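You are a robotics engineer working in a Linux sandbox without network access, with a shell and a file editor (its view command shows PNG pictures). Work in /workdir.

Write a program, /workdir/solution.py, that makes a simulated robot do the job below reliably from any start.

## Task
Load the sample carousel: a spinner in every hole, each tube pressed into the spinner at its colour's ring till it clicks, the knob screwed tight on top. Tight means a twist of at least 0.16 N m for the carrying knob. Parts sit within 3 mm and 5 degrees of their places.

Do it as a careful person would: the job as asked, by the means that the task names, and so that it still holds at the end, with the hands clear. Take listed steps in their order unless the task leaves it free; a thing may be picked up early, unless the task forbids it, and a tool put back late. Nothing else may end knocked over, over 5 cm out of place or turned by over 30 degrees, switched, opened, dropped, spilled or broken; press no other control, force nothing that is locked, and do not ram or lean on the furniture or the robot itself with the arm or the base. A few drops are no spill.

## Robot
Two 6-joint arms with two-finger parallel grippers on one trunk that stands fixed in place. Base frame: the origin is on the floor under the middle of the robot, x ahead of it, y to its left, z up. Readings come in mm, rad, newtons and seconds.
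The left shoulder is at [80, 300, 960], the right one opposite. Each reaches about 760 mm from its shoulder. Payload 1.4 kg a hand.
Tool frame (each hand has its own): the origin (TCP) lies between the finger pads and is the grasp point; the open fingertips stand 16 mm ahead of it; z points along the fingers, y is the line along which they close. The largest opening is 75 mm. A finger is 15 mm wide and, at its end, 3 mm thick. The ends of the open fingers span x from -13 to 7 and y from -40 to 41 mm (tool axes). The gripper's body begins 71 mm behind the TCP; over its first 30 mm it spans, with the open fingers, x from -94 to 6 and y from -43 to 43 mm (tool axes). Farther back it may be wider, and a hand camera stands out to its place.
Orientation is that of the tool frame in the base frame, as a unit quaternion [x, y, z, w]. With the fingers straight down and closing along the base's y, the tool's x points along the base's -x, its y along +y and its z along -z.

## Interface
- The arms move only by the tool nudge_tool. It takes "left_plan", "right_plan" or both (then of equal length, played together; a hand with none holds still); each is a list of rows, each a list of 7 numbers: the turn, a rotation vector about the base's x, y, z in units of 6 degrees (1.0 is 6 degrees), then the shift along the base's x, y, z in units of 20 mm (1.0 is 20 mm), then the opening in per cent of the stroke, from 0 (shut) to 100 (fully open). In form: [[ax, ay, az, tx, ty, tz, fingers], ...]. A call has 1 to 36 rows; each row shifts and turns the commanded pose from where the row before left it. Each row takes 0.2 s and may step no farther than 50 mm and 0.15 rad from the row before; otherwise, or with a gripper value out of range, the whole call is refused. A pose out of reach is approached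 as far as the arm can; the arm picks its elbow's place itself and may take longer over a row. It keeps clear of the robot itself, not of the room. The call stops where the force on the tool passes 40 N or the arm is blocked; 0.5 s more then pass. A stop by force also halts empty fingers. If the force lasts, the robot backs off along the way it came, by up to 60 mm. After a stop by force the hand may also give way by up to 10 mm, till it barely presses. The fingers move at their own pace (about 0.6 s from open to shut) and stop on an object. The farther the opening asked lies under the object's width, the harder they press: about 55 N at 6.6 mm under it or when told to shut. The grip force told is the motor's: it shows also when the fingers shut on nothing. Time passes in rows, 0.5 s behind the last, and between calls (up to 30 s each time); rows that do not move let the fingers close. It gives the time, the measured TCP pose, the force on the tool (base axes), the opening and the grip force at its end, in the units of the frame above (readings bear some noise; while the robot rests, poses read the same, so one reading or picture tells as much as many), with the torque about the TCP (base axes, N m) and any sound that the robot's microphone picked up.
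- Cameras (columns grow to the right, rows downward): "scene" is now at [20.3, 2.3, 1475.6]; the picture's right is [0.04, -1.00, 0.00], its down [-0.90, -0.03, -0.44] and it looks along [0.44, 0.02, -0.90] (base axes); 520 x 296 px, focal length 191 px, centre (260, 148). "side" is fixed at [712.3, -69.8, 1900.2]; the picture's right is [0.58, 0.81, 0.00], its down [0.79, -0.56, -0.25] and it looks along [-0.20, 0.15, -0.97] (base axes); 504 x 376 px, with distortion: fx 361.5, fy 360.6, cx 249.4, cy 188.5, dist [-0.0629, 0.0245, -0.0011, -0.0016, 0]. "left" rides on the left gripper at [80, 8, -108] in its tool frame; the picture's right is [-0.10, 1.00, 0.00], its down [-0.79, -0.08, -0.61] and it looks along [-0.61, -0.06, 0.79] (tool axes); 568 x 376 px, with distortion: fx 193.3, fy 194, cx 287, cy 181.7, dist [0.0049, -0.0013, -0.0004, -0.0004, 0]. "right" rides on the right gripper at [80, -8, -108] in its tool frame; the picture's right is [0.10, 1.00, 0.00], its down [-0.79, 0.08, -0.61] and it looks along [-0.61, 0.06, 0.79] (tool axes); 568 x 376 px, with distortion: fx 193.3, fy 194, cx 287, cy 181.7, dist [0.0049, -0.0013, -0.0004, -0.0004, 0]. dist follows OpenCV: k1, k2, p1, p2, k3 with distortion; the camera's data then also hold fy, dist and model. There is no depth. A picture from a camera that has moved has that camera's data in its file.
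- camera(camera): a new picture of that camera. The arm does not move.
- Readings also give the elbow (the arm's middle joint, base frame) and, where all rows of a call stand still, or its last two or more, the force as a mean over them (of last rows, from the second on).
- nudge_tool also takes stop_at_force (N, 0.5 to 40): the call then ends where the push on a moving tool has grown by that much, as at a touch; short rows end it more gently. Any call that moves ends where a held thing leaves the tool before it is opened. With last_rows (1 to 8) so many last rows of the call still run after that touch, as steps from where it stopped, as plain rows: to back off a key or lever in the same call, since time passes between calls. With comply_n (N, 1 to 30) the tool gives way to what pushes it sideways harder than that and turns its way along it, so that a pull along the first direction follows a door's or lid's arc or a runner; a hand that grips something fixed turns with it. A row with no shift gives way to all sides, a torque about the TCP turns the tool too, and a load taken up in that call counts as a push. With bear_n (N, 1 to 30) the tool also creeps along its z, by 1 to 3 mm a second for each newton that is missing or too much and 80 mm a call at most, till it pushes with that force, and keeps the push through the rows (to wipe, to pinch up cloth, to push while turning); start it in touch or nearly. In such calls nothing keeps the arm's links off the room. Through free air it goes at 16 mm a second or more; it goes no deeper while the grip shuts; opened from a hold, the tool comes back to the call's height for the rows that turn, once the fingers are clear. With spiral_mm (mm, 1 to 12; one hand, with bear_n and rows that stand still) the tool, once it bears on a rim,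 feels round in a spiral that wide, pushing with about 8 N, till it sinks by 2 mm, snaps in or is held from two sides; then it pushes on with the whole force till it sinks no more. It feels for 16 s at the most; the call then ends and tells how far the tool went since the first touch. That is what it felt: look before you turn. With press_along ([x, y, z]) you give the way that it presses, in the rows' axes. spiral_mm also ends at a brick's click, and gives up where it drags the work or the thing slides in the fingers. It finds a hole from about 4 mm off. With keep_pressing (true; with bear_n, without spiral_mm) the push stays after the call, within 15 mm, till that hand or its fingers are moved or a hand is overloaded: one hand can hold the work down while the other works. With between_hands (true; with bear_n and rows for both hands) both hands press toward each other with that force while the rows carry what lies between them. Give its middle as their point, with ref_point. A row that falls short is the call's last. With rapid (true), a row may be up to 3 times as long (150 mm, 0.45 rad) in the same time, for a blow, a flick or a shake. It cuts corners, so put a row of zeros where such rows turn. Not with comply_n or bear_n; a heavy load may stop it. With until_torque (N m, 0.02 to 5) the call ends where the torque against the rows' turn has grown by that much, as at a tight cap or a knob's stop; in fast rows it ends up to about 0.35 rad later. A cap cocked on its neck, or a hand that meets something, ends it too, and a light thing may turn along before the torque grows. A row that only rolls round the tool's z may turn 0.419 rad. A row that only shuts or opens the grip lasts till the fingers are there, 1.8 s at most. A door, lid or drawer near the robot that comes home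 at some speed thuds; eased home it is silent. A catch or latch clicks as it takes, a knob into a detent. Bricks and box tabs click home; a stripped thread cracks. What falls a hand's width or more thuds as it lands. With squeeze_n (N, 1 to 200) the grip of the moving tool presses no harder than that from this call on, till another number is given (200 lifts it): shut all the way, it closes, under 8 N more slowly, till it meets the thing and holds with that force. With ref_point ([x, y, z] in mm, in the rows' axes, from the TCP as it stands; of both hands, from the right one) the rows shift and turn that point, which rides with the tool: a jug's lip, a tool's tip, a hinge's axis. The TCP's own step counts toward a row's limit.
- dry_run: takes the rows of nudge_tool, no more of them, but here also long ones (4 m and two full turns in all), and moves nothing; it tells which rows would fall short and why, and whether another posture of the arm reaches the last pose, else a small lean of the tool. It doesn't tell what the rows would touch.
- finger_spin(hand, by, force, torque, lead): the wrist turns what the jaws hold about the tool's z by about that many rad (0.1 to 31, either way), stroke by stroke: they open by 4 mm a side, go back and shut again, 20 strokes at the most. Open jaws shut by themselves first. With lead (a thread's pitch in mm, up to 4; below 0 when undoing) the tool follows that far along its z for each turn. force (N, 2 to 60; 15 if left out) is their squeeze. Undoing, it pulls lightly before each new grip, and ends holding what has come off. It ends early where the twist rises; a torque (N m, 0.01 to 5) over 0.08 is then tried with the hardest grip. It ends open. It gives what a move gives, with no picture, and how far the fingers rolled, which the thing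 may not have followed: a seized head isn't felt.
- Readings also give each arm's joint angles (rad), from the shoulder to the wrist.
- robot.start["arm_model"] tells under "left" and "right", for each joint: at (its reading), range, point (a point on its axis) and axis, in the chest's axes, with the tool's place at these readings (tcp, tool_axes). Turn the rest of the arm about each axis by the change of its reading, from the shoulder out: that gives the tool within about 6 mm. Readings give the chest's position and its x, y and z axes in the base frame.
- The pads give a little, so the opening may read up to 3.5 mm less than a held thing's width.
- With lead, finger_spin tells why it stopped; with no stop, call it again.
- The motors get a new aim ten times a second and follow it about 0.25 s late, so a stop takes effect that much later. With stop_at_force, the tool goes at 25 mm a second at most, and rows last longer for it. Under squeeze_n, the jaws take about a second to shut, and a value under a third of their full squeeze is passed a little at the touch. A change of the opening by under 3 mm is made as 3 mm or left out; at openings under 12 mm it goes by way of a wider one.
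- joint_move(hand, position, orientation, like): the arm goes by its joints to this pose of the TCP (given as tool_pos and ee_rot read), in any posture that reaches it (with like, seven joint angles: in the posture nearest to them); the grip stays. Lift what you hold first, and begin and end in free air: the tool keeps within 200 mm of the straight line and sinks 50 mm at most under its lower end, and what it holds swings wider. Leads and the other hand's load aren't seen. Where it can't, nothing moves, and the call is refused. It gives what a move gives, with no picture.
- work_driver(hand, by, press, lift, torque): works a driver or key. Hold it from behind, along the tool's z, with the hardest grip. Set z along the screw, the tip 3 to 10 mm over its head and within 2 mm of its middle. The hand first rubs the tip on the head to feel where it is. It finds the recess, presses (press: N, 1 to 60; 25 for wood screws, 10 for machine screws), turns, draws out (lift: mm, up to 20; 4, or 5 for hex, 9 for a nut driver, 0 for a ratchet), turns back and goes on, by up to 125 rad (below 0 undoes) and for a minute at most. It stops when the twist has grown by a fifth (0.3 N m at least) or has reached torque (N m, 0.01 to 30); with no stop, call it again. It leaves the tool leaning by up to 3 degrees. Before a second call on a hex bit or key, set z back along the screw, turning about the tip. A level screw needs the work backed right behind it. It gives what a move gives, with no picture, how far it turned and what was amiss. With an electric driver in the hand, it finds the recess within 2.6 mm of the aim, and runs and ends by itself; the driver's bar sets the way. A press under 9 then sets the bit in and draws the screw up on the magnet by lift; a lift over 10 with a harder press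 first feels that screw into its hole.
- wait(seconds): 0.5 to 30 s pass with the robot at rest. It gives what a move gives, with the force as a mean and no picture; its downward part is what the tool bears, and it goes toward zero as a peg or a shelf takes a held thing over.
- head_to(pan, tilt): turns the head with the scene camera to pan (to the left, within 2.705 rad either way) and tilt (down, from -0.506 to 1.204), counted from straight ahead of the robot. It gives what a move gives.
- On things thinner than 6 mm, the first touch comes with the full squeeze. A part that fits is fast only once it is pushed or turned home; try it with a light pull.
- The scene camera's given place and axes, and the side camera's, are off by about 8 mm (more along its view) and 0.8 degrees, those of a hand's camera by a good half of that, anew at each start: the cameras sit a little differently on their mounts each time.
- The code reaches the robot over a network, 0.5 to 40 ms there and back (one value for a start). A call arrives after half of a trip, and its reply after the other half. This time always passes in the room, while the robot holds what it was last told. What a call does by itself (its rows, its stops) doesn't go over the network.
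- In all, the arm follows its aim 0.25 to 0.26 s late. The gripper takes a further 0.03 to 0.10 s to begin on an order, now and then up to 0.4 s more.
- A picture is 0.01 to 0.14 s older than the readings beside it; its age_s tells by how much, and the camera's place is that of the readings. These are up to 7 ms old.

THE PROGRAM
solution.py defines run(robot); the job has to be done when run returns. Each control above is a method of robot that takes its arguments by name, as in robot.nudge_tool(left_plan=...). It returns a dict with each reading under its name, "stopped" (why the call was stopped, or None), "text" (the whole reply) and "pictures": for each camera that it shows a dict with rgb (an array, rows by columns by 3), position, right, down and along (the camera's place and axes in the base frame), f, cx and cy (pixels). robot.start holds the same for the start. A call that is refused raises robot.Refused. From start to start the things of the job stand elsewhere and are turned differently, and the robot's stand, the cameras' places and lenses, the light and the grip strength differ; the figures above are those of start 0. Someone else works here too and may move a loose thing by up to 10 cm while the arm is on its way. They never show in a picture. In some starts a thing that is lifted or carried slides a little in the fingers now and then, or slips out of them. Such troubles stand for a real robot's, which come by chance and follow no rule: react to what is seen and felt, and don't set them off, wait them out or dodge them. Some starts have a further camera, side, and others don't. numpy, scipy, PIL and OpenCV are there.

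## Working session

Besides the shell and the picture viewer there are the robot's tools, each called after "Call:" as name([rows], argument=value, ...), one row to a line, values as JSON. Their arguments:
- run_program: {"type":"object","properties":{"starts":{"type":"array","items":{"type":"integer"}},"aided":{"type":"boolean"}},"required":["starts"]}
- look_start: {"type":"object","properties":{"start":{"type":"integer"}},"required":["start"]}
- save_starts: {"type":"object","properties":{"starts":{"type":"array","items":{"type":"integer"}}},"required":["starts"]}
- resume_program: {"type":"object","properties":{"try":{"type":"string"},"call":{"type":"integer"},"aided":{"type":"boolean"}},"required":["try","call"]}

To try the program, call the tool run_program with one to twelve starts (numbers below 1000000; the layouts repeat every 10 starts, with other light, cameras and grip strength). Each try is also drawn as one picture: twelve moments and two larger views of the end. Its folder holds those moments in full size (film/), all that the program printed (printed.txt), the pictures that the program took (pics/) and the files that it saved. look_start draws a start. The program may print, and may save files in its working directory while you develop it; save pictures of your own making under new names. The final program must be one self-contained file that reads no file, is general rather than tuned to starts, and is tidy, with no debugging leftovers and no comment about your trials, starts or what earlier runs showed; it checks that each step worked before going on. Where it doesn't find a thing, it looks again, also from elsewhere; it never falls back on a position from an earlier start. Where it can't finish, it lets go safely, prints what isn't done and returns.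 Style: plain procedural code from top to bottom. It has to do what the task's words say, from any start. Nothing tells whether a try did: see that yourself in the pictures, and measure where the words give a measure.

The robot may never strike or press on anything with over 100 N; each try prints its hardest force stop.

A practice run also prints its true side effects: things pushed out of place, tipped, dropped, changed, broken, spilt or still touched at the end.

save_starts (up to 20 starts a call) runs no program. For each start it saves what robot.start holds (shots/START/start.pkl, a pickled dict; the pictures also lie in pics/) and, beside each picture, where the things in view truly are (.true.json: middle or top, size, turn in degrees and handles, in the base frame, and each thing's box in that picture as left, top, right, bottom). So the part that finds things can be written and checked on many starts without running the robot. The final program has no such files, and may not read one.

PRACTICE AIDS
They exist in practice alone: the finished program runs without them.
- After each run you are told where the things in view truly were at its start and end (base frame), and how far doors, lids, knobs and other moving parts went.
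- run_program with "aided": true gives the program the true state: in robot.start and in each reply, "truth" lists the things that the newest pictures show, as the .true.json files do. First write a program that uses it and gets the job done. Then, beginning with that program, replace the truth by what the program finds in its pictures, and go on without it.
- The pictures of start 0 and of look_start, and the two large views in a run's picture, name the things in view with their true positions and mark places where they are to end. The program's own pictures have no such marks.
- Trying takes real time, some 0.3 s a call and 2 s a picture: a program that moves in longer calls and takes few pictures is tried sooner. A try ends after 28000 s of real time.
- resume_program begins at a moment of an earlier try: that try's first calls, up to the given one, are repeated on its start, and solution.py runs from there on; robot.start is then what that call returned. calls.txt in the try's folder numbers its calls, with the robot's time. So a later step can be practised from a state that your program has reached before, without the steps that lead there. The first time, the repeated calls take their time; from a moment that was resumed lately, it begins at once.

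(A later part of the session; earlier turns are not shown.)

```bash
cd /workdir && cat src/p4_motion.py src/p5_search.py
```

```text
# ---------------------------------------------------------------- keeping clear

class Setback(Exception):
    """A step did not work as planned."""


def hand_balls(s, hand, opening, loaded):
    """Balls in the tool frame that fill a hand and, if loaded, the part that it holds."""
    finger = FINGER_BALLS + [0, opening / 2, 0, 0]
    balls = [finger, finger * [1, -1, 1, 1], BODY_BALLS,
             [CAMERA_BALL * [1, np.sign(s.arms[hand].eye[1]), 1, 1]]]
    tcp, rot = true_tool(s, hand)[:2]
    for name in carried_by(s, hand) if loaded else []:
        origin, axes, _ = pose(s, name)
        for low, high, radius in CYLINDERS_FOR_CLEARANCE[kind_of(name)]:
            for height in np.arange(low + min(radius, 5), high, 12):
                balls.append([[*(origin + height * axes[:, 2] - tcp) @ rot, radius]])
    return np.vstack(balls)


def arm_balls(s, hand, q, balls):
    """The centres and radii of the balls that fill a whole arm, at each row of joint angles."""
    tcp, rot, axes, points, _ = true_tool(s, hand, np.atleast_2d(q))
    start, end = arm_nodes(tcp, rot, axes, points)[:, ARM_BALLS[:, :2].T.astype(int)].swapaxes(0, 1)
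    centres = [tcp[:, None] + balls[:, :3] @ rot.swapaxes(1, 2), start + ARM_BALLS[:, 2:3] * (end - start)]
    return np.concatenate(centres, 1), np.concatenate([balls[:, 3], ARM_BALLS[:, 3]])


def arm_gap(s, hand, q, postures=None):
    """The room to spare between the arms at each row of joint angles, up to 40; links need more of it than hands.

    The other arm counts where it is, or else in each of the given postures.
    """
    sides = []
    for which, angles in ((hand, q), (other(hand), s.arms[other(hand)].q if postures is None else postures)):
        centres, radii = arm_balls(s, which, np.array(angles), hand_balls(s, which, s.arms[which].opening, True))
        radii[-len(ARM_BALLS):] += 6
        sides += [centres.reshape(-1, 3), np.tile(radii + 14, len(centres))]
    gaps = (cdist(sides[0], sides[2]) - sides[3]).min(1) - sides[1]
    return np.minimum(gaps.reshape(len(np.atleast_2d(q)), -1).min(1), 40)


def trunk_of(s, hand):
    """The robot's own body, as padded cylinders and boxes."""
    return SimpleNamespace(
        cylinders=[[0, 0, 700, *UP, 850, 55, 0], [*s.arms[hand].points[0] + [10, 0, -50], *UP, 100, 25, 35]],
        boxes=[(np.array([62.0, 0.0, 832.0]), np.eye(3), np.array([122.0, 428.0, 35.0]))], walls=[])


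def obstacles(s, hand, ignore=()):
    """What an arm has to keep clear of besides the other arm: its trunk, the bench, and what stands there."""
    known, things = {}, trunk_of(s, hand)
    things.walls += [[*UP, -pose(s, "bench")[0][2]], *s.walls]
    for name in sorted(bodies(s) - set(ignore)):
        origin, rot, _ = pose(s, name, known)
        if name in BLOCKS:
            half = np.array(BLOCKS[name][:3]) * [1, 1, 0.5]
            if name == "tube rack" and not s.parts.keys() & TUBES:
                half += [10, 10, 75]
            things.boxes.append((origin + half * UP, rot, half))
        elif root_of(s, name) not in HANDS:
            things.cylinders += [[*origin + low * rot[:, 2], *rot[:, 2], high - low, radius, 0]
                                 for low, high, radius in CYLINDERS_FOR_CLEARANCE[kind_of(name)]]
    return things


def outside(excess):
    """The signed distance to a solid, from how far a point lies beyond it along each of its axes."""
    return (np.sqrt(sum(np.maximum(e, 0) ** 2 for e in excess))
            + np.minimum(np.max(excess, axis=0), 0))


def clearance(s, hand, q, balls, things):
    """The least gap between the arm and the obstacles at each row of joint angles, up to 40."""
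    centres, radii = arm_balls(s, hand, q, balls)
    gaps = np.full(centres.shape[:2], 40.0)
    for *normal, offset in things.walls:
        gaps = np.minimum(gaps, centres @ normal + offset - radii)
    for middle, rot, half in things.boxes:
        excess = np.abs((centres - middle) @ rot) - half
        gaps = np.minimum(gaps, outside(np.moveaxis(excess, 2, 0)) - radii)
    low, high = centres.min((0, 1)) - 90, centres.max((0, 1)) + 90
    centres = centres.astype(np.float32)
    for row in np.array(things.cylinders, np.float32):
        axis, (length, radius, pad) = row[3:6], row[6:]
        middle, extent = row[:3] + axis * length / 2, np.abs(axis) * length / 2 + radius + pad
        if (middle + extent > low).all() and (middle - extent < high).all():
            off = centres - middle
            along = off @ axis
            across = np.sqrt(np.maximum(np.einsum("nki,nki->nk", off, off) - along ** 2, 0))
            gaps = np.minimum(gaps, outside([across - radius, np.abs(along) - length / 2]) - pad - radii)
    return gaps.min(1)


def effort(a, b):
    """About how far the hand and the arm travel between two postures, in mm."""
    return length_of((b - a) * [550, 500, 400, 240, 200, 130])


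def between(a, b, step):
    return np.linspace(a, b, int(effort(a, b) / step) + 2)[1:]


def route(s, hand, goal):
    """Postures that lead to the goal through free air, by a raised or drawn-in way if need be, or None."""
    arm, things = s.arms[hand], obstacles(s, hand)
    balls = hand_balls(s, hand, max(arm.opening, arm.order), True)
    ends = np.array([arm.q, goal])
    gaps = lambda q: np.column_stack([clearance(s, hand, q, balls, things), arm_gap(s, hand, q)])
    end_gaps = gaps(ends)
    if end_gaps[1].min() < -3:
        note("goal blocked", hand, end_gaps[1])  #DEV
        return None
    tcps, rots = true_tool(s, hand, ends)[:2]
    rise, back, tilt = combinations([0, 30, 60, 100, 150, 220], [0, 50, 120, 200], [0, 0.3])
    stops = []
    for end, tcp, rot in zip(ends, tcps, rots):
        outward = unit((tcp - arm.points[0]) * [1, 1, 0])
        q = joints_for(s, hand, tcp + np.outer(rise, UP) - np.outer(back, outward),
                       turn(np.outer(tilt, np.cross(outward, UP))) @ rot)[1:]
        q = q[room_of(arm, q) > 0.05]
        stops.append([end, *q[gaps(q).min(1) > 15]] if len(q) else [end])
    ways = sorted(([ends[0], a, b, goal] for a in stops[0] for b in stops[1]),
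                  key=lambda way: sum(effort(a, b) for a, b in zip(way, way[1:])))
    shortfalls = {}

    def shortfall(a, b):
        key = a.tobytes() + b.tobytes()
        if key not in shortfalls:
            q = between(a, b, 14)
            away = length_of(true_tool(s, hand, q)[0][:, None] - tcps)
            needed = np.minimum((end_gaps - 2 + 0.25 * np.maximum(away - 15, 0)[..., None]).min(1), 25)
            shortfalls[key] = (needed - gaps(q)).max()
        return shortfalls[key]

    for allowed in (0, 8):
        for way in ways[:400]:
            if all(shortfall(way[k], way[k + 1]) <= allowed for k in (0, 2, 1)):
                return np.vstack([between(a, b, 36) for a, b in zip(way, way[1:]) if effort(a, b) > 0.1]
                                 or [goal[None]])
    return None


# ---------------------------------------------------------------- moving

def spaced(arm, a, b):
    """Postures that lead from a to b in steps short enough for the rows of a call."""
    tcp, rot = forward(arm, np.array([a, b]))[:2]
    count = int(max(length_of(tcp[1] - tcp[0]) / 45, length_of(turn_between(*rot)) / 0.135)) + 1
    stops = np.linspace(a, b, count + 1)
    return [b] if count == 1 else [q for pair in zip(stops, stops[1:]) for q in spaced(arm, *pair)]


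def send(s, hand, aims, orders=None, **options):
    """Play joint commands, with an opening for each, as the rows of as few calls as possible."""
    arm = s.arms[hand]
    orders = [arm.order] * len(aims) if orders is None else orders
    path, openings = [arm.aim], []
    for aim, order in zip(aims, orders):
        steps = spaced(arm, path[-1], aim)
        path += steps
        openings += [np.clip(order / OPEN * 100, 0, 100)] * len(steps)
    tcp, rot = forward(arm, np.array(path))[:2]
    rows = np.column_stack([turn_between(rot[:-1], rot[1:]) / (6 * DEG), np.diff(tcp, axis=0) / 20,
                            openings]).round(6)
    arm.aim, arm.order = path[-1], orders[-1]
    for part in np.array_split(rows, -(-len(rows) // 36)):
        try:
            reply = s.robot.nudge_tool(**{hand + "_plan": part.tolist()}, **options)
        except s.robot.Refused as refusal:
            retake_command(s, hand)
            raise Setback(f"a move of the {hand} arm was refused: {refusal}") from None
        take_readings(s, reply)
        arm.calls += 1
        if reply["stopped"] or "out of reach" in reply["text"]:
            retake_command(s, hand)
            if reply["stopped"] or "meet the other arm" in reply["text"]:
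                raise Setback(f"the {hand} arm stopped: {reply['stopped'] or 'the other arm was in its way'}")
            return


def retake_command(s, hand):
    """Set an arm's command anew, to where the arm is: stops shift it, and the rows' errors add up."""
    arm = s.arms[hand]
    arm.aim = np.clip(arm.q + lag_at(arm, arm.q).mean(0), arm.low - 0.05, arm.high - 0.02)
    tcp, rot = forward(arm, arm.aim)[:2]
    try:
        take_readings(s, s.robot.joint_move(hand=hand, position=tcp.tolist(), like=np.insert(arm.aim, 2, 0).tolist(),
                                            orientation=Rotation.from_matrix(rot).as_quat().tolist()))
        arm.calls = 0
    except s.robot.Refused as refusal:  #DEV
        note("REFUSED", refusal)  #DEV
        arm.calls = np.inf  #DEV
    except s.robot.Refused:
        arm.calls = np.inf


def lag_at(arm, q):
    """How far each joint's command has to run ahead of it, down and up its range, in a posture."""
    reach = length_of((forward(arm, q)[0] - arm.points[0])[:2])
    return arm.lag + LAG_GROWTH * (reach / 400 - 1.05) + arm.local_lag * np.exp(-(effort(arm.q, q) / 150) ** 2)


def commands_along(arm, path):
    """Commands that lead the joints along a path, each running ahead of its joint by the friction."""
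    aims, lag, at, way = [], arm.aim - arm.q, arm.q, np.zeros(6, int)
    for q in path:
        way = np.where(np.abs(q - at) > 0.04 * DEG, np.sign(q - at), way).astype(int)
        lag = np.where(way != 0, lag_at(arm, q)[(way + 1) // 2, range(6)], lag)
        at = np.where(np.abs(q - at) > 0.04 * DEG, q, at)
        aims.append(at + lag)
    return np.array(aims), way


def follow(s, hand, path, free=True, ease=0.8, learn=True):
    """Move along a path of postures, and at its end ease the commands' lead by a share.

    What the joints fall short by corrects the friction that is reckoned with nearby, and in free
    air also everywhere. A move through free air backs off if it ends in a touch.
    """
    arm, start = s.arms[hand], s.arms[hand].q
    aims, way = commands_along(arm, path)
    taken_up = start + 0.85 * (aims[0] - path[0]) + 0.15 * (arm.aim - start)
    rest = np.where(way != 0, (1 - ease) * aims[-1] + ease * (path[-1] + lag_at(arm, path[-1]).mean(0)), aims[-1])
    arm.local_lag = arm.local_lag * np.exp(-(effort(start, path[-1]) / 150) ** 2)
    send(s, hand, [taken_up, *aims, *[aims[-1]] * 3, rest])
    note("follow", hand, "n", len(path), "move", (path[-1] - start) / DEG, "miss", (arm.q - path[-1]) / DEG,  #DEV
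         "mm", forward(arm, arm.q)[0] - forward(arm, path[-1])[0])  #DEV
    miss = length_of(forward(arm, arm.q)[0] - forward(arm, path[-1])[0])
    if free and (length_of(s.now[hand + "_ft_force"]) > 14 or miss > 28):
        back = np.vstack([start, path[:effort(arm.q, path).argmin()]])[::-1]
        send(s, hand, back[:np.argmax(np.r_[effort(arm.q, back) > 50, True]) + 1])
        raise Setback(f"the {hand} hand met something")
    if learn and 0 < arm.calls < np.inf:
        side, short = ((way + 1) // 2, range(6)), np.clip(path[-1] - arm.q, -DEG, DEG) * (way != 0)
        arm.local_lag[side] = np.clip(arm.local_lag[side] + np.multiply([0.2, 0.55, 0.3, 0.3, 0.2, 0.2], short), -DEG, DEG)
        if free and arm.q[2] > 52 * DEG:
            arm.lag[side] += 0.25 * short
            arm.lag = np.clip(arm.lag, LAG - 0.6 * np.abs(LAG), LAG + 0.6 * np.abs(LAG))


def line(s, hand, tcp, rot, step):
    """The postures along a straight line from where the tool truly is to a pose."""
    here, axes = true_tool(s, hand)[:2]
    rotation = turn_between(axes, rot)
    count = int(max(length_of(tcp - here), 200 * length_of(rotation)) / step) + 1
    share = np.linspace(0, 1, count + 1)[1:, None]
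    path = joints_for(s, hand, here + share * (tcp - here), turn(share * rotation) @ axes)
    if room_of(s.arms[hand], path).min() < -0.05:
        raise Setback(f"a pose is out of the {hand} arm's reach")
    return path


def glide(s, hand, tcp, rot=None, step=12, free=True):
    follow(s, hand, line(s, hand, tcp, true_tool(s, hand)[1] if rot is None else rot, step), free)


def rise(s, hand, height):
    """Lift a hand straight up by as much of a height as its arm reaches."""
    tcp, rot = true_tool(s, hand)[:2]
    path = joints_for(s, hand, tcp + np.outer(np.linspace(0, height, int(height / 8) + 2)[1:], UP), rot)
    follow(s, hand, path[:max(np.cumprod(room_of(s.arms[hand], path) > -0.05).sum(), 1)], free=False)


def travel(s, hand, goal):
    """Go to a posture through free air."""
    arm = s.arms[hand]
    for _ in range(2):
        if arm.calls > 8:
            retake_command(s, hand)
        path = route(s, hand, goal)
        if path is None:
            raise Setback(f"no free way for the {hand} arm")
        follow(s, hand, path)
        if effort(arm.q, goal) < 45:
            return
    raise Setback(f"the {hand} arm fell short of its goal")


def set_fingers(s, hand, opening, squeeze=None):
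    arm = s.arms[hand]
    options = {} if squeeze is None else {"squeeze_n": squeeze}
    if squeeze is not None or abs(arm.order - opening) > 1 or abs(arm.opening - opening) > 3:
        send(s, hand, [arm.aim] * 4, [opening] * 4, **options)


# ---------------------------------------------------------------- searching a picture

CELL = 4.0
# The height of the plane in which a body is sought, its radius, and the turns that are tried.
SOUGHT = {"carousel": (PLATE_Z, 104, np.arange(0, 360, 9) * DEG),
          "spinner rack": (55, 112, np.arange(0, 180, 9) * DEG),
          "tube rack": (60, 106, np.arange(0, 180, 9) * DEG),
          "knob": (22, 24, [0.0])}


def put(s, name, xy, yaw, spread=(40, 40, 0.2)):
    """Say that a stand, or a part, stands on the bench."""
    if name in STANDS:
        reset(s, name, [*xy, yaw], spread)
        s.found.add(name)
    else:
        seat_part(s, name, "bench", [*xy, 0], [*spread[:2], 0.2, 0.004, 0.004])


def plane_grid(centre, half):
    steps = np.arange(-int(half / CELL), int(half / CELL) + 1) * CELL
    return centre + np.stack([*np.meshgrid(steps, steps), np.zeros((len(steps),) * 2)], -1)


def likeness(s, lens, image, name, centre, reach, yaws):
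    """The places within reach of a centre that look most like a body: score, x, y and turn."""
    height, radius, _ = SOUGHT[kind_of(name)]
    trial = copy_of(s)
    centre = np.array([*centre[:2], pose(s, "bench")[0][2] + height])
    patch, area = plane_grid(centre, radius + 24), plane_grid(centre, radius + 24 + reach)
    pixels = project(lens, area)
    blur = max(0.6 * length_of(centre - lens.at) / lens.focal[0] / CELL, 0.7)
    view = sample(image, pixels)
    view = cv2.GaussianBlur(cv2.medianBlur(view, 5) if name == "tube rack" else view, (0, 0), 0.7)
    margin = len(patch) // 2
    inside = in_picture(lens, pixels)[margin:-margin, margin:-margin]
    scores = []
    for yaw in yaws:
        put(trial, name, centre[:2], yaw)
        names = [name] if name == "tube rack" else carried_by(trial, name)
        depth, colour = cast(draw_scene(trial, {}, names, ()), lens.at, patch.reshape(-1, 3))
        drawn = cv2.GaussianBlur(colour.reshape(patch.shape).astype(np.float32), (0, 0), blur)
        mask = cv2.dilate(np.isfinite(depth).reshape(patch.shape[:2]).astype(np.float32),
                          cv2.getStructuringElement(cv2.MORPH_ELLIPSE, (9, 9)))
        scores.append(correlation(view, drawn, mask, 0.2 if name == "tube rack" else 2) * inside)
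    best, which = np.max(scores, 0), np.argmax(scores, 0)
    peaks = np.argwhere((best == cv2.dilate(best, np.ones((11, 11)))) & (best > 0))
    return sorted(((best[i, j], *area[i + margin, j + margin, :2], yaws[which[i, j]]) for i, j in peaks),
                  reverse=True)


def features(rgb, strongest=2):
    """Colours as brightness and hue, with a limit to the hue's strength."""
    grey = rgb.mean(-1, keepdims=True)
    hue = 1.2 * (rgb - grey) / (grey + 40)
    hue /= np.maximum(length_of(hue) / strongest, 1)[..., None]
    return np.concatenate([np.sqrt(grey / 255), hue], -1).astype(np.float32)


def correlation(view, drawn, mask, strongest):
    """How well a masked drawing agrees with each place in a view, in brightness and in hue."""
    def summed(values, weights):
        return cv2.matchTemplate(values, weights, cv2.TM_CCORR)

    view, drawn, mask = features(view, strongest), features(drawn, strongest), mask / mask.sum()
    mean = (drawn * mask[..., None]).sum((0, 1))
    means = np.stack([summed(view[..., c], mask) for c in range(4)], -1)
    spread = summed((view ** 2).sum(2), mask) - (means ** 2).sum(2)
    own = (mask[..., None] * (drawn - mean) ** 2).sum()
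    agreed = summed(view, mask[..., None] * (drawn - mean)) / np.sqrt((np.maximum(spread, 0) + 0.05 * own) * own)
    return agreed - length_of(means[..., 1:] - mean[1:])


def search(s, lens, picture, name, centre, reach):
    """The likeliest places of a body in a picture, best first: score, x, y and turn."""
    image, yaws = picture["rgb"].astype(np.float32), SOUGHT[kind_of(name)][2]
    places = []
    for _, x, y, yaw in likeness(s, lens, image, name, centre, reach, yaws)[:4]:
        finer = yaw + np.arange(-3, 4) * 3 * DEG if len(yaws) > 1 else yaws
        places += likeness(s, lens, image, name, [x, y], 20, finer)[:1]
    return sorted(places, reverse=True)
```

```bash
cd /workdir && cat src/p6_look.py
```

```text
# ---------------------------------------------------------------- looking

def photograph(s, camera):
    picture = s.robot.camera(camera=camera)["pictures"][camera]
    snapshot(s, camera)  #DEV
    return picture


def shown(result, names):
    """The share of the bodies' expected edges that a fit found, and how many it expected."""
    shares, counts = np.array([result.get(name, (0, 0)) for name in names], float).T
    return shares @ counts / max(counts.sum(), 1), counts.sum()


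def absent(s, result, root):
    share, count = shown(result, carried_by(s, root))
    return share < 0.25 and count > 45


def look(s, hand, names=None):
    """Refine the estimate by a hand's picture; tells for each body how much of it was seen.

    A stand, or a part on the bench, that fails to show where it should is left out, and doubted
    unless it is an empty rack.
    """
    picture, names = photograph(s, hand), sorted(bodies(s)) if names is None else names
    before = s.x.copy(), s.cov.copy()
    result = fit_picture(s, hand, picture, names)
    roots = {root: shown(result, carried_by(s, root)) for root in {root_of(s, n) for n in names} - set(HANDS)}
    missing = {root for root in roots if absent(s, result, root)}
    s.doubted |= {root for root in missing if root not in BLOCKS or carried_by(s, root) != [root]}
    s.doubted -= {root for root, (share, count) in roots.items() if share > 0.5 and count > 45}
    if missing:
        s.x, s.cov = before
        result.update(fit_picture(s, hand, picture, [name for name in names if root_of(s, name) not in missing]))
    for name in TUBES:
        if name in s.parts and s.parts[name].on in HANDS:
            result["glass"] = 1.0, fit_glass(s, hand, picture, name)
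    note("look", hand, brief(result), "ROOTS", brief(roots), "MISSING %s" % missing if missing else "")  #DEV
    return result


def expect(s, hand, name):
    """Look, and make sure that a body, or the stand that carries it, has not been moved."""
    root = root_of(s, name)
    if absent(s, look(s, hand), root):
        s.doubted.add(root)
        raise Setback(f"the {root} is not where it was")


def viewpoints(arm, target, distances, dips, earlier):
    """Postures in which an arm's camera faces a target, with costs that favour other sides than the earlier ones."""
    azimuth, distance, dip, aside, lower = combinations(
        np.arange(-180, 180, 10) * DEG, distances, dips, [-0.55, -0.3, 0, 0.3, 0.55], [-0.15, 0, 0.2])
    eye = target - distance[:, None] * (np.cos(dip)[:, None] * level(azimuth) - np.outer(np.sin(dip), UP))
    rot = tool_axes(azimuth + aside, 70 * DEG - dip + lower)
    q = inverse(arm, eye - rot @ arm.eye, rot)
    room, alike = room_of(arm, q), np.cos(np.subtract.outer(azimuth, earlier))
    cost = (3 * np.log(distance) + effort(arm.q, q) / 1500 + 0.7 * np.abs(aside) + np.abs(lower)
            + 2 * np.abs(dip - dips[0]) + 3 * np.maximum(0.4 - room, 0)
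            + 4 * (alike ** 2).max(1, initial=0) + 3 * (alike > 0.98).sum(1))
    ok = room > 0.12
    return SimpleNamespace(q=q[ok], eye=eye[ok], rot=rot[ok], azimuth=azimuth[ok], cost=cost[ok])


def clearest(s, hand, views, sights, busy, ignore):
    """Which of the views is free and shows the most of the sights at the least cost."""
    arm, order = s.arms[hand], np.argsort(views.cost)[:6000]
    balls, things = hand_balls(s, hand, OPEN, True), obstacles(s, hand)
    scene, own = draw_scene(s, {}, sorted(bodies(s) - set(ignore)), [other(hand)]), draw_scene(s, {}, [], [hand])
    tcp, axes = true_tool(s, hand)[:2]
    eye, best = tcp + axes @ arm.eye, (np.inf, None)
    for batch in np.array_split(order, len(order) // 80 + 1):
        if not len(batch) or views.cost[batch[0]] > best[0]:
            break
        batch = batch[clearance(s, hand, views.q[batch], balls, things) > 25]
        for k in batch[arm_gap(s, hand, views.q[batch], busy) > 22] if len(batch) else []:
            rays = (sights - views.eye[k]) @ views.rot[k]
            depth = np.minimum(cast(scene, views.eye[k], sights)[0], cast(own, eye, eye + rays @ axes.T)[0])
            seen = rays @ arm.eye_axes
            beyond = (np.abs(seen[:, :2]) > 0.85 * arm.half_view * seen[:, 2:]).any(1)
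            best = min(best, (views.cost[k] + 10 * np.mean(beyond | (depth < length_of(rays) - 6)), k))
    note("hidden", (best[0] - views.cost[best[1] or 0]) / 10)  #DEV
    return best[1]


def take_view(s, hand, target, sights, distances, dips, earlier=(), busy=None, ignore=()):
    """Bring a hand's camera to where it sees the sights round a target; gives the bearing along which it looks.

    busy lists postures of the other arm that have to stay free, and ignore the bodies that may hide the sights.
    """
    arm = s.arms[hand]
    set_fingers(s, hand, OPEN)
    views = viewpoints(arm, target, distances, np.array(dips) * DEG, earlier)
    for _ in range(5):
        k = clearest(s, hand, views, sights, busy, ignore)
        if k is None:
            break
        goal = joints_for(s, hand, views.eye[k] - views.rot[k] @ arm.eye, views.rot[k])
        note("view", hand, "az", views.azimuth[k] / DEG, "dist", length_of(views.eye[k] - target), "q", goal / DEG)  #DEV
        if route(s, hand, goal) is not None:
            travel(s, hand, goal)
            return views.azimuth[k]
        views.cost += 10 * (effort(views.q[k], views.q) < 200)
    raise Setback(f"no place for the {hand} camera")


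def nearest_yaw(s, name, yaw):
    """Of the turns at which a body's shape looks as it does at yaw, the one nearest to its estimate."""
    period, known = len(SOUGHT[kind_of(name)][2]) * 9 * DEG, yaw_of(s, name) if name in STANDS else 0
    return known + (yaw - known + period / 2) % period - period / 2


def adopt(s, hand, picture, name, place):
    """Move the estimate so that a body lies where a search of a hand's picture found it."""
    height, radius, yaws = SOUGHT[kind_of(name)]
    origin, yaw = point_on(s, name), nearest_yaw(s, name, place[3])
    marks = np.repeat(level(np.arange(4) * np.pi / 2) * radius * (len(yaws) > 1) + height * UP, 2, 0)
    seen = project(hand_lens(s, hand, picture), [*place[1:3], origin[2]] + marks @ turn(yaw * UP).T)
    mean, firmness = s.x.copy(), np.linalg.inv(s.cov)
    for _ in range(3):
        known = {}
        lens = hand_lens(s, hand, picture, known)
        origin, rot, _ = pose(s, name, known)
        edges = SimpleNamespace(points=origin + marks @ rot.T, across=np.tile(lens.axes.T[:2], (4, 1)),
                                tangents=np.tile(lens.axes.T[1::-1], (4, 1)),
                                owners=np.array([name] * 8), guess=np.zeros(8))
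        linearise(lens, edges)
        offsets = ((seen - edges.pixels) * edges.normals).sum(1)
        information, _ = solve_edges(s, mean, firmness, body_maps(s, hand, lens, [name], known), edges,
                                     offsets, np.full(8, 0.1), [1e4])
    s.cov = np.linalg.inv(information)


def recognise(s, hand, picture, name):
    """Search a hand's picture for a body near its estimate, and keep the find if its edges fit.

    The fit begins from several pitches of the camera, as a single view tells that poorly.
    """
    names, lens = carried_by(s, name), hand_lens(s, hand, picture)
    pitch = unit(np.cross(lens.axes[:, 2], UP)) @ lens.twist[:3]
    for place in search(s, lens, picture, name, point_on(s, name), 140)[:3]:
        found, fits = copy_of(s), []
        adopt(found, hand, picture, name, place)
        for spreads in (0, -2.5, 2.5):
            trial, offset = copy_of(found), spreads * found.cov @ pitch / np.sqrt(pitch @ found.cov @ pitch)
            fits.append((*shown(fit_picture(trial, hand, picture, names, (6, 4, 3, 2, 1.5), offset), names), trial))
        share, count, trial = max(fits, key=lambda fit: fit[0])
        note("recognise", hand, name, np.array(place), "shares", np.array([fit[0] for fit in fits]), "of", count)  #DEV
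        if place[0] > 0.3 and share > 0.5 and count > 20:
            s.x, s.cov = trial.x, trial.cov
            return True
    return False


def top_points(s, name):
    height, radius, _ = SOUGHT[kind_of(name)]
    origin, rot, _ = pose(s, name)
    points = level(np.arange(8) * np.pi / 4) * radius * [1, 1 if name == "carousel" else 0.5, 0] + (height + 8) * UP
    if name == "tube rack":
        points = np.vstack([points, 0.7 * points * [1, 1, 0] + (RACK_FLOOR + COLLAR_TOP) * UP])
    return origin + points @ rot.T


def inspect(s, hand, name, earlier):
    """Look at a body from above, from a side not among the earlier ones; gives the picture if it is there."""
    sights = top_points(s, name)
    earlier.append(take_view(s, hand, sights.mean(0), sights, [270, 320, 380, 450, 550], [48, 38, 28, 18],
                             earlier, ignore=carried_by(s, name)))
    picture = photograph(s, hand)
    return picture if recognise(s, hand, picture, name) else None


def in_sight(s, name):
    """Whether either hand's camera shows a part where it is thought to be."""
    seen = [shown(look(s, hand), [name]) for hand in HANDS]
    note("SEATED", name, np.array(seen).ravel(), s.x[s.index[name]] / [1, 1, 1, DEG, DEG])  #DEV
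    return any(share > 0.4 and share * count > 14 for share, count in seen)


def seen_from_around(s, name):
    """Whether a part shows where it is thought to be, from where the cameras are or from two more sides."""
    earlier = []
    while not in_sight(s, name):
        if len(earlier) == 2:
            return False
        top = point_on(s, name, max(high for _, high, _ in CYLINDERS_FOR_CLEARANCE[kind_of(name)]) - 15)
        hand = nearer_hand(s, top)
        fold(s, other(hand))
        earlier.append(take_view(s, hand, top, top + np.outer([-12, 0, 12], UP), [190, 225, 270, 320, 390],
                                 [22, 14, 30, 38, 46], earlier, ignore=[name]))
    return True


def nearer_hand(s, point):
    return min(HANDS, key=lambda hand: length_of(point - s.arms[hand].points[1]))


def folded(swing):
    """The posture of an arm drawn in beside the trunk, turned outward by swing."""
    return np.array([-swing, -0.7, 2.15, 1.05, np.pi / 2, 0])


def fold(s, hand, swing=0.0, busy=()):
    """Fold an arm, turned as much farther out as the other arm needs, now and in its busy postures."""
    goals = np.array([folded(swing + more) for more in (0, 0.4, 0.8, 1.2, 1.6)])
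    gaps = arm_gap(s, hand, goals, [s.arms[other(hand)].q, *busy])
    goal = goals[np.argmax(np.minimum(gaps, 25))]
    if effort(s.arms[hand].q, goal) > 30:
        travel(s, hand, goal)


def make_room(s, hand, postures):
    """Fold the other arm away if it stands near any of these postures of a hand."""
    if arm_gap(s, hand, postures).min() < 20:
        fold(s, other(hand), busy=postures)


def go_first(s, hand, goal):
    """Travel to a posture; the other arm gives way."""
    way = np.linspace(s.arms[hand].q, goal, 5)[1:]
    make_room(s, hand, way)
    if route(s, hand, goal) is None:
        fold(s, other(hand), 0.4, way)
    travel(s, hand, goal)


def turn_head(s, point):
    off = point - s.head
    tilt = min(np.arctan2(-off[2], length_of(off[:2])), 1.2)
    take_readings(s, s.robot.head_to(pan=float(bearing(off)), tilt=float(tilt)))


# ---------------------------------------------------------------- the survey

FAIR_SCORE = {"carousel": 0.55, "spinner rack": 0.6, "tube rack": 0.52, "knob": 0.7}


def ranked(s, name, places):
    """The distinct ones among a body's places, best first; one that has just been checked in vain counts for less."""
    failed = [xy for key, xy in s.tried if key == ("sought", name)]
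    places = sorted(((score - 0.25 * sum(length_of(xy - [x, y]) < 40 for xy in failed), x, y, yaw)
                     for score, x, y, yaw in places), reverse=True)
    return [a for k, a in enumerate(places) if all(length_of(np.subtract(a, b)[1:3]) > 40 for b in places[:k])]


def overview(s, names):
    """Places where each of these bodies seems to be, seen by the head and then by the hands, with the arms folded."""
    found, places, unsure = {name: [] for name in names}, {}, names
    for swing in (0.0, 0.9, 1.7, -0.7):
        for hand in HANDS:
            fold(s, hand, swing)
        turn_head(s, s.middle)
        for camera in ("scene", *HANDS):
            picture = photograph(s, camera)
            lens = hand_lens(s, camera, picture) if camera in HANDS else lens_of(picture)
            for name in unsure:
                found[name] += search(s, lens, picture, name, s.middle, 500)
                places[name] = ranked(s, name, found[name])
                note("overview", camera, name, np.array(places[name][:2]).ravel())  #DEV
            unsure = [name for name in names if not places[name] or places[name][0][0] < FAIR_SCORE[kind_of(name)]]
            if not unsure:
                return places
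    return places


def confirm(s, name, places):
    """Check the places of a body with a hand's camera till it is found; gives two views of it."""
    for score, x, y, yaw in places[:3]:
        put(s, name, [x, y], nearest_yaw(s, name, yaw))
        hand, earlier, views = nearer_hand(s, point_on(s, name)), [], []
        fold(s, other(hand))
        with suppress(Setback):
            for _ in range(7 if score > 0.9 * FAIR_SCORE[kind_of(name)] else 3):
                picture = inspect(s, hand, name, earlier)
                if picture:
                    views.append((copy_of(s), hand, picture))
                if len(views) == 2:
                    return views
        s.tried.append((("sought", name), np.array([x, y])))
    raise Setback(f"the {name} was not found")


def collar_misfit(s, hand, picture, name, doubt):
    """How unlike each colour a tube's collar looks, within doubt of its estimate, and how much of it shows."""
    lens, centre = hand_lens(s, hand, picture), point_on(s, name, COLLAR_FOOT + 8)
    points = centre + np.column_stack(combinations(*[np.linspace(-doubt, doubt, 5)] * 2, [-2, 2]))
    pixels, depth = project(lens, points), cast(draw_scene(s, {}), lens.at, points)[0]
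    clear = in_picture(lens, pixels) & (depth > length_of(points - lens.at) - 20)
    shades = features(np.multiply.outer([0.5, 0.62, 0.78, 1.0], np.array(list(COLOURS.values()), float)))
    seen = features(sample(picture["rgb"].astype(np.float32), pixels[None])[0])
    return np.percentile(length_of(seen[:, None, None] - shades).min(1), 15, axis=0), clear.mean()


def rack_tube(s, name, slot):
    seat_part(s, name, "tube rack", [*SLOTS[slot], RACK_FLOOR + 30], [0.4, 0.4, 0.1, 0.016, 0.016], pivot=30, slot=slot)


def sort_tubes(s, views):
    """Tell by their collars' colours which tube stands in which slot of the rack."""
    misfit = np.zeros((8, 8))
    for view, hand, picture in views:
        for slot, name in enumerate(TUBES):
            rack_tube(view, name, slot)
        for slot, name in enumerate(TUBES):
            unlike, clear = collar_misfit(view, hand, picture, name, 6)
            misfit[slot] += clear ** 3 * unlike
    for slot, colour in zip(*linear_sum_assignment(misfit)):
        rack_tube(s, TUBES[colour], slot)
        note("slot", slot, TUBES[colour], misfit[slot, colour], np.sort(misfit[slot])[:3])  #DEV


def lift_hands(s):
    """Raise the hands over whatever may stand on the bench, and see where their fingers are."""
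    for hand, arm in s.arms.items():
        follow(s, hand, between(arm.q, arm.q - [0, 0.4, 0, 0, 0, 0], 25), free=False)
        look(s, hand, [hand])
    s.middle = 540 * level(np.array(s.now["head pan, tilt"][0])) + BENCH_Z * UP


def survey(s):
    """Find the carousel, the racks with their parts, and the knob."""
    s.parts = {name: part for name, part in s.parts.items() if name not in TUBES}
    for name, slot in zip(SPINNERS, SLOTS):
        seat_part(s, name, "spinner rack", [*slot, RACK_FLOOR + 20], [0.4, 0.4, 0.1, 0.01, 0.01], pivot=20)
    places = overview(s, STANDS + ("knob",))
    for name, found in places.items():
        if not found:
            raise Setback(f"the {name} was not found")
        put(s, name, found[0][1:3], found[0][3])
    s.middle = point_on(s, "carousel")
    back = unit(np.cross(point_on(s, "spinner rack") - point_on(s, "tube rack"), UP))
    back *= np.sign(back @ s.middle)
    s.walls = [[*-back, back @ s.middle + 150]]
    for hand in HANDS:
        look(s, hand, [hand])
    confirm(s, "carousel", places["carousel"])
    hand, earlier = other(nearer_hand(s, s.middle)), []
    fold(s, other(hand))
    any(inspect(s, hand, "carousel", earlier) for _ in range(3))
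    sort_tubes(s, confirm(s, "tube rack", places["tube rack"]))
    look(s, nearer_hand(s, point_on(s, "tube rack")))
    for name in ("spinner rack", "knob"):
        confirm(s, name, places[name])
```

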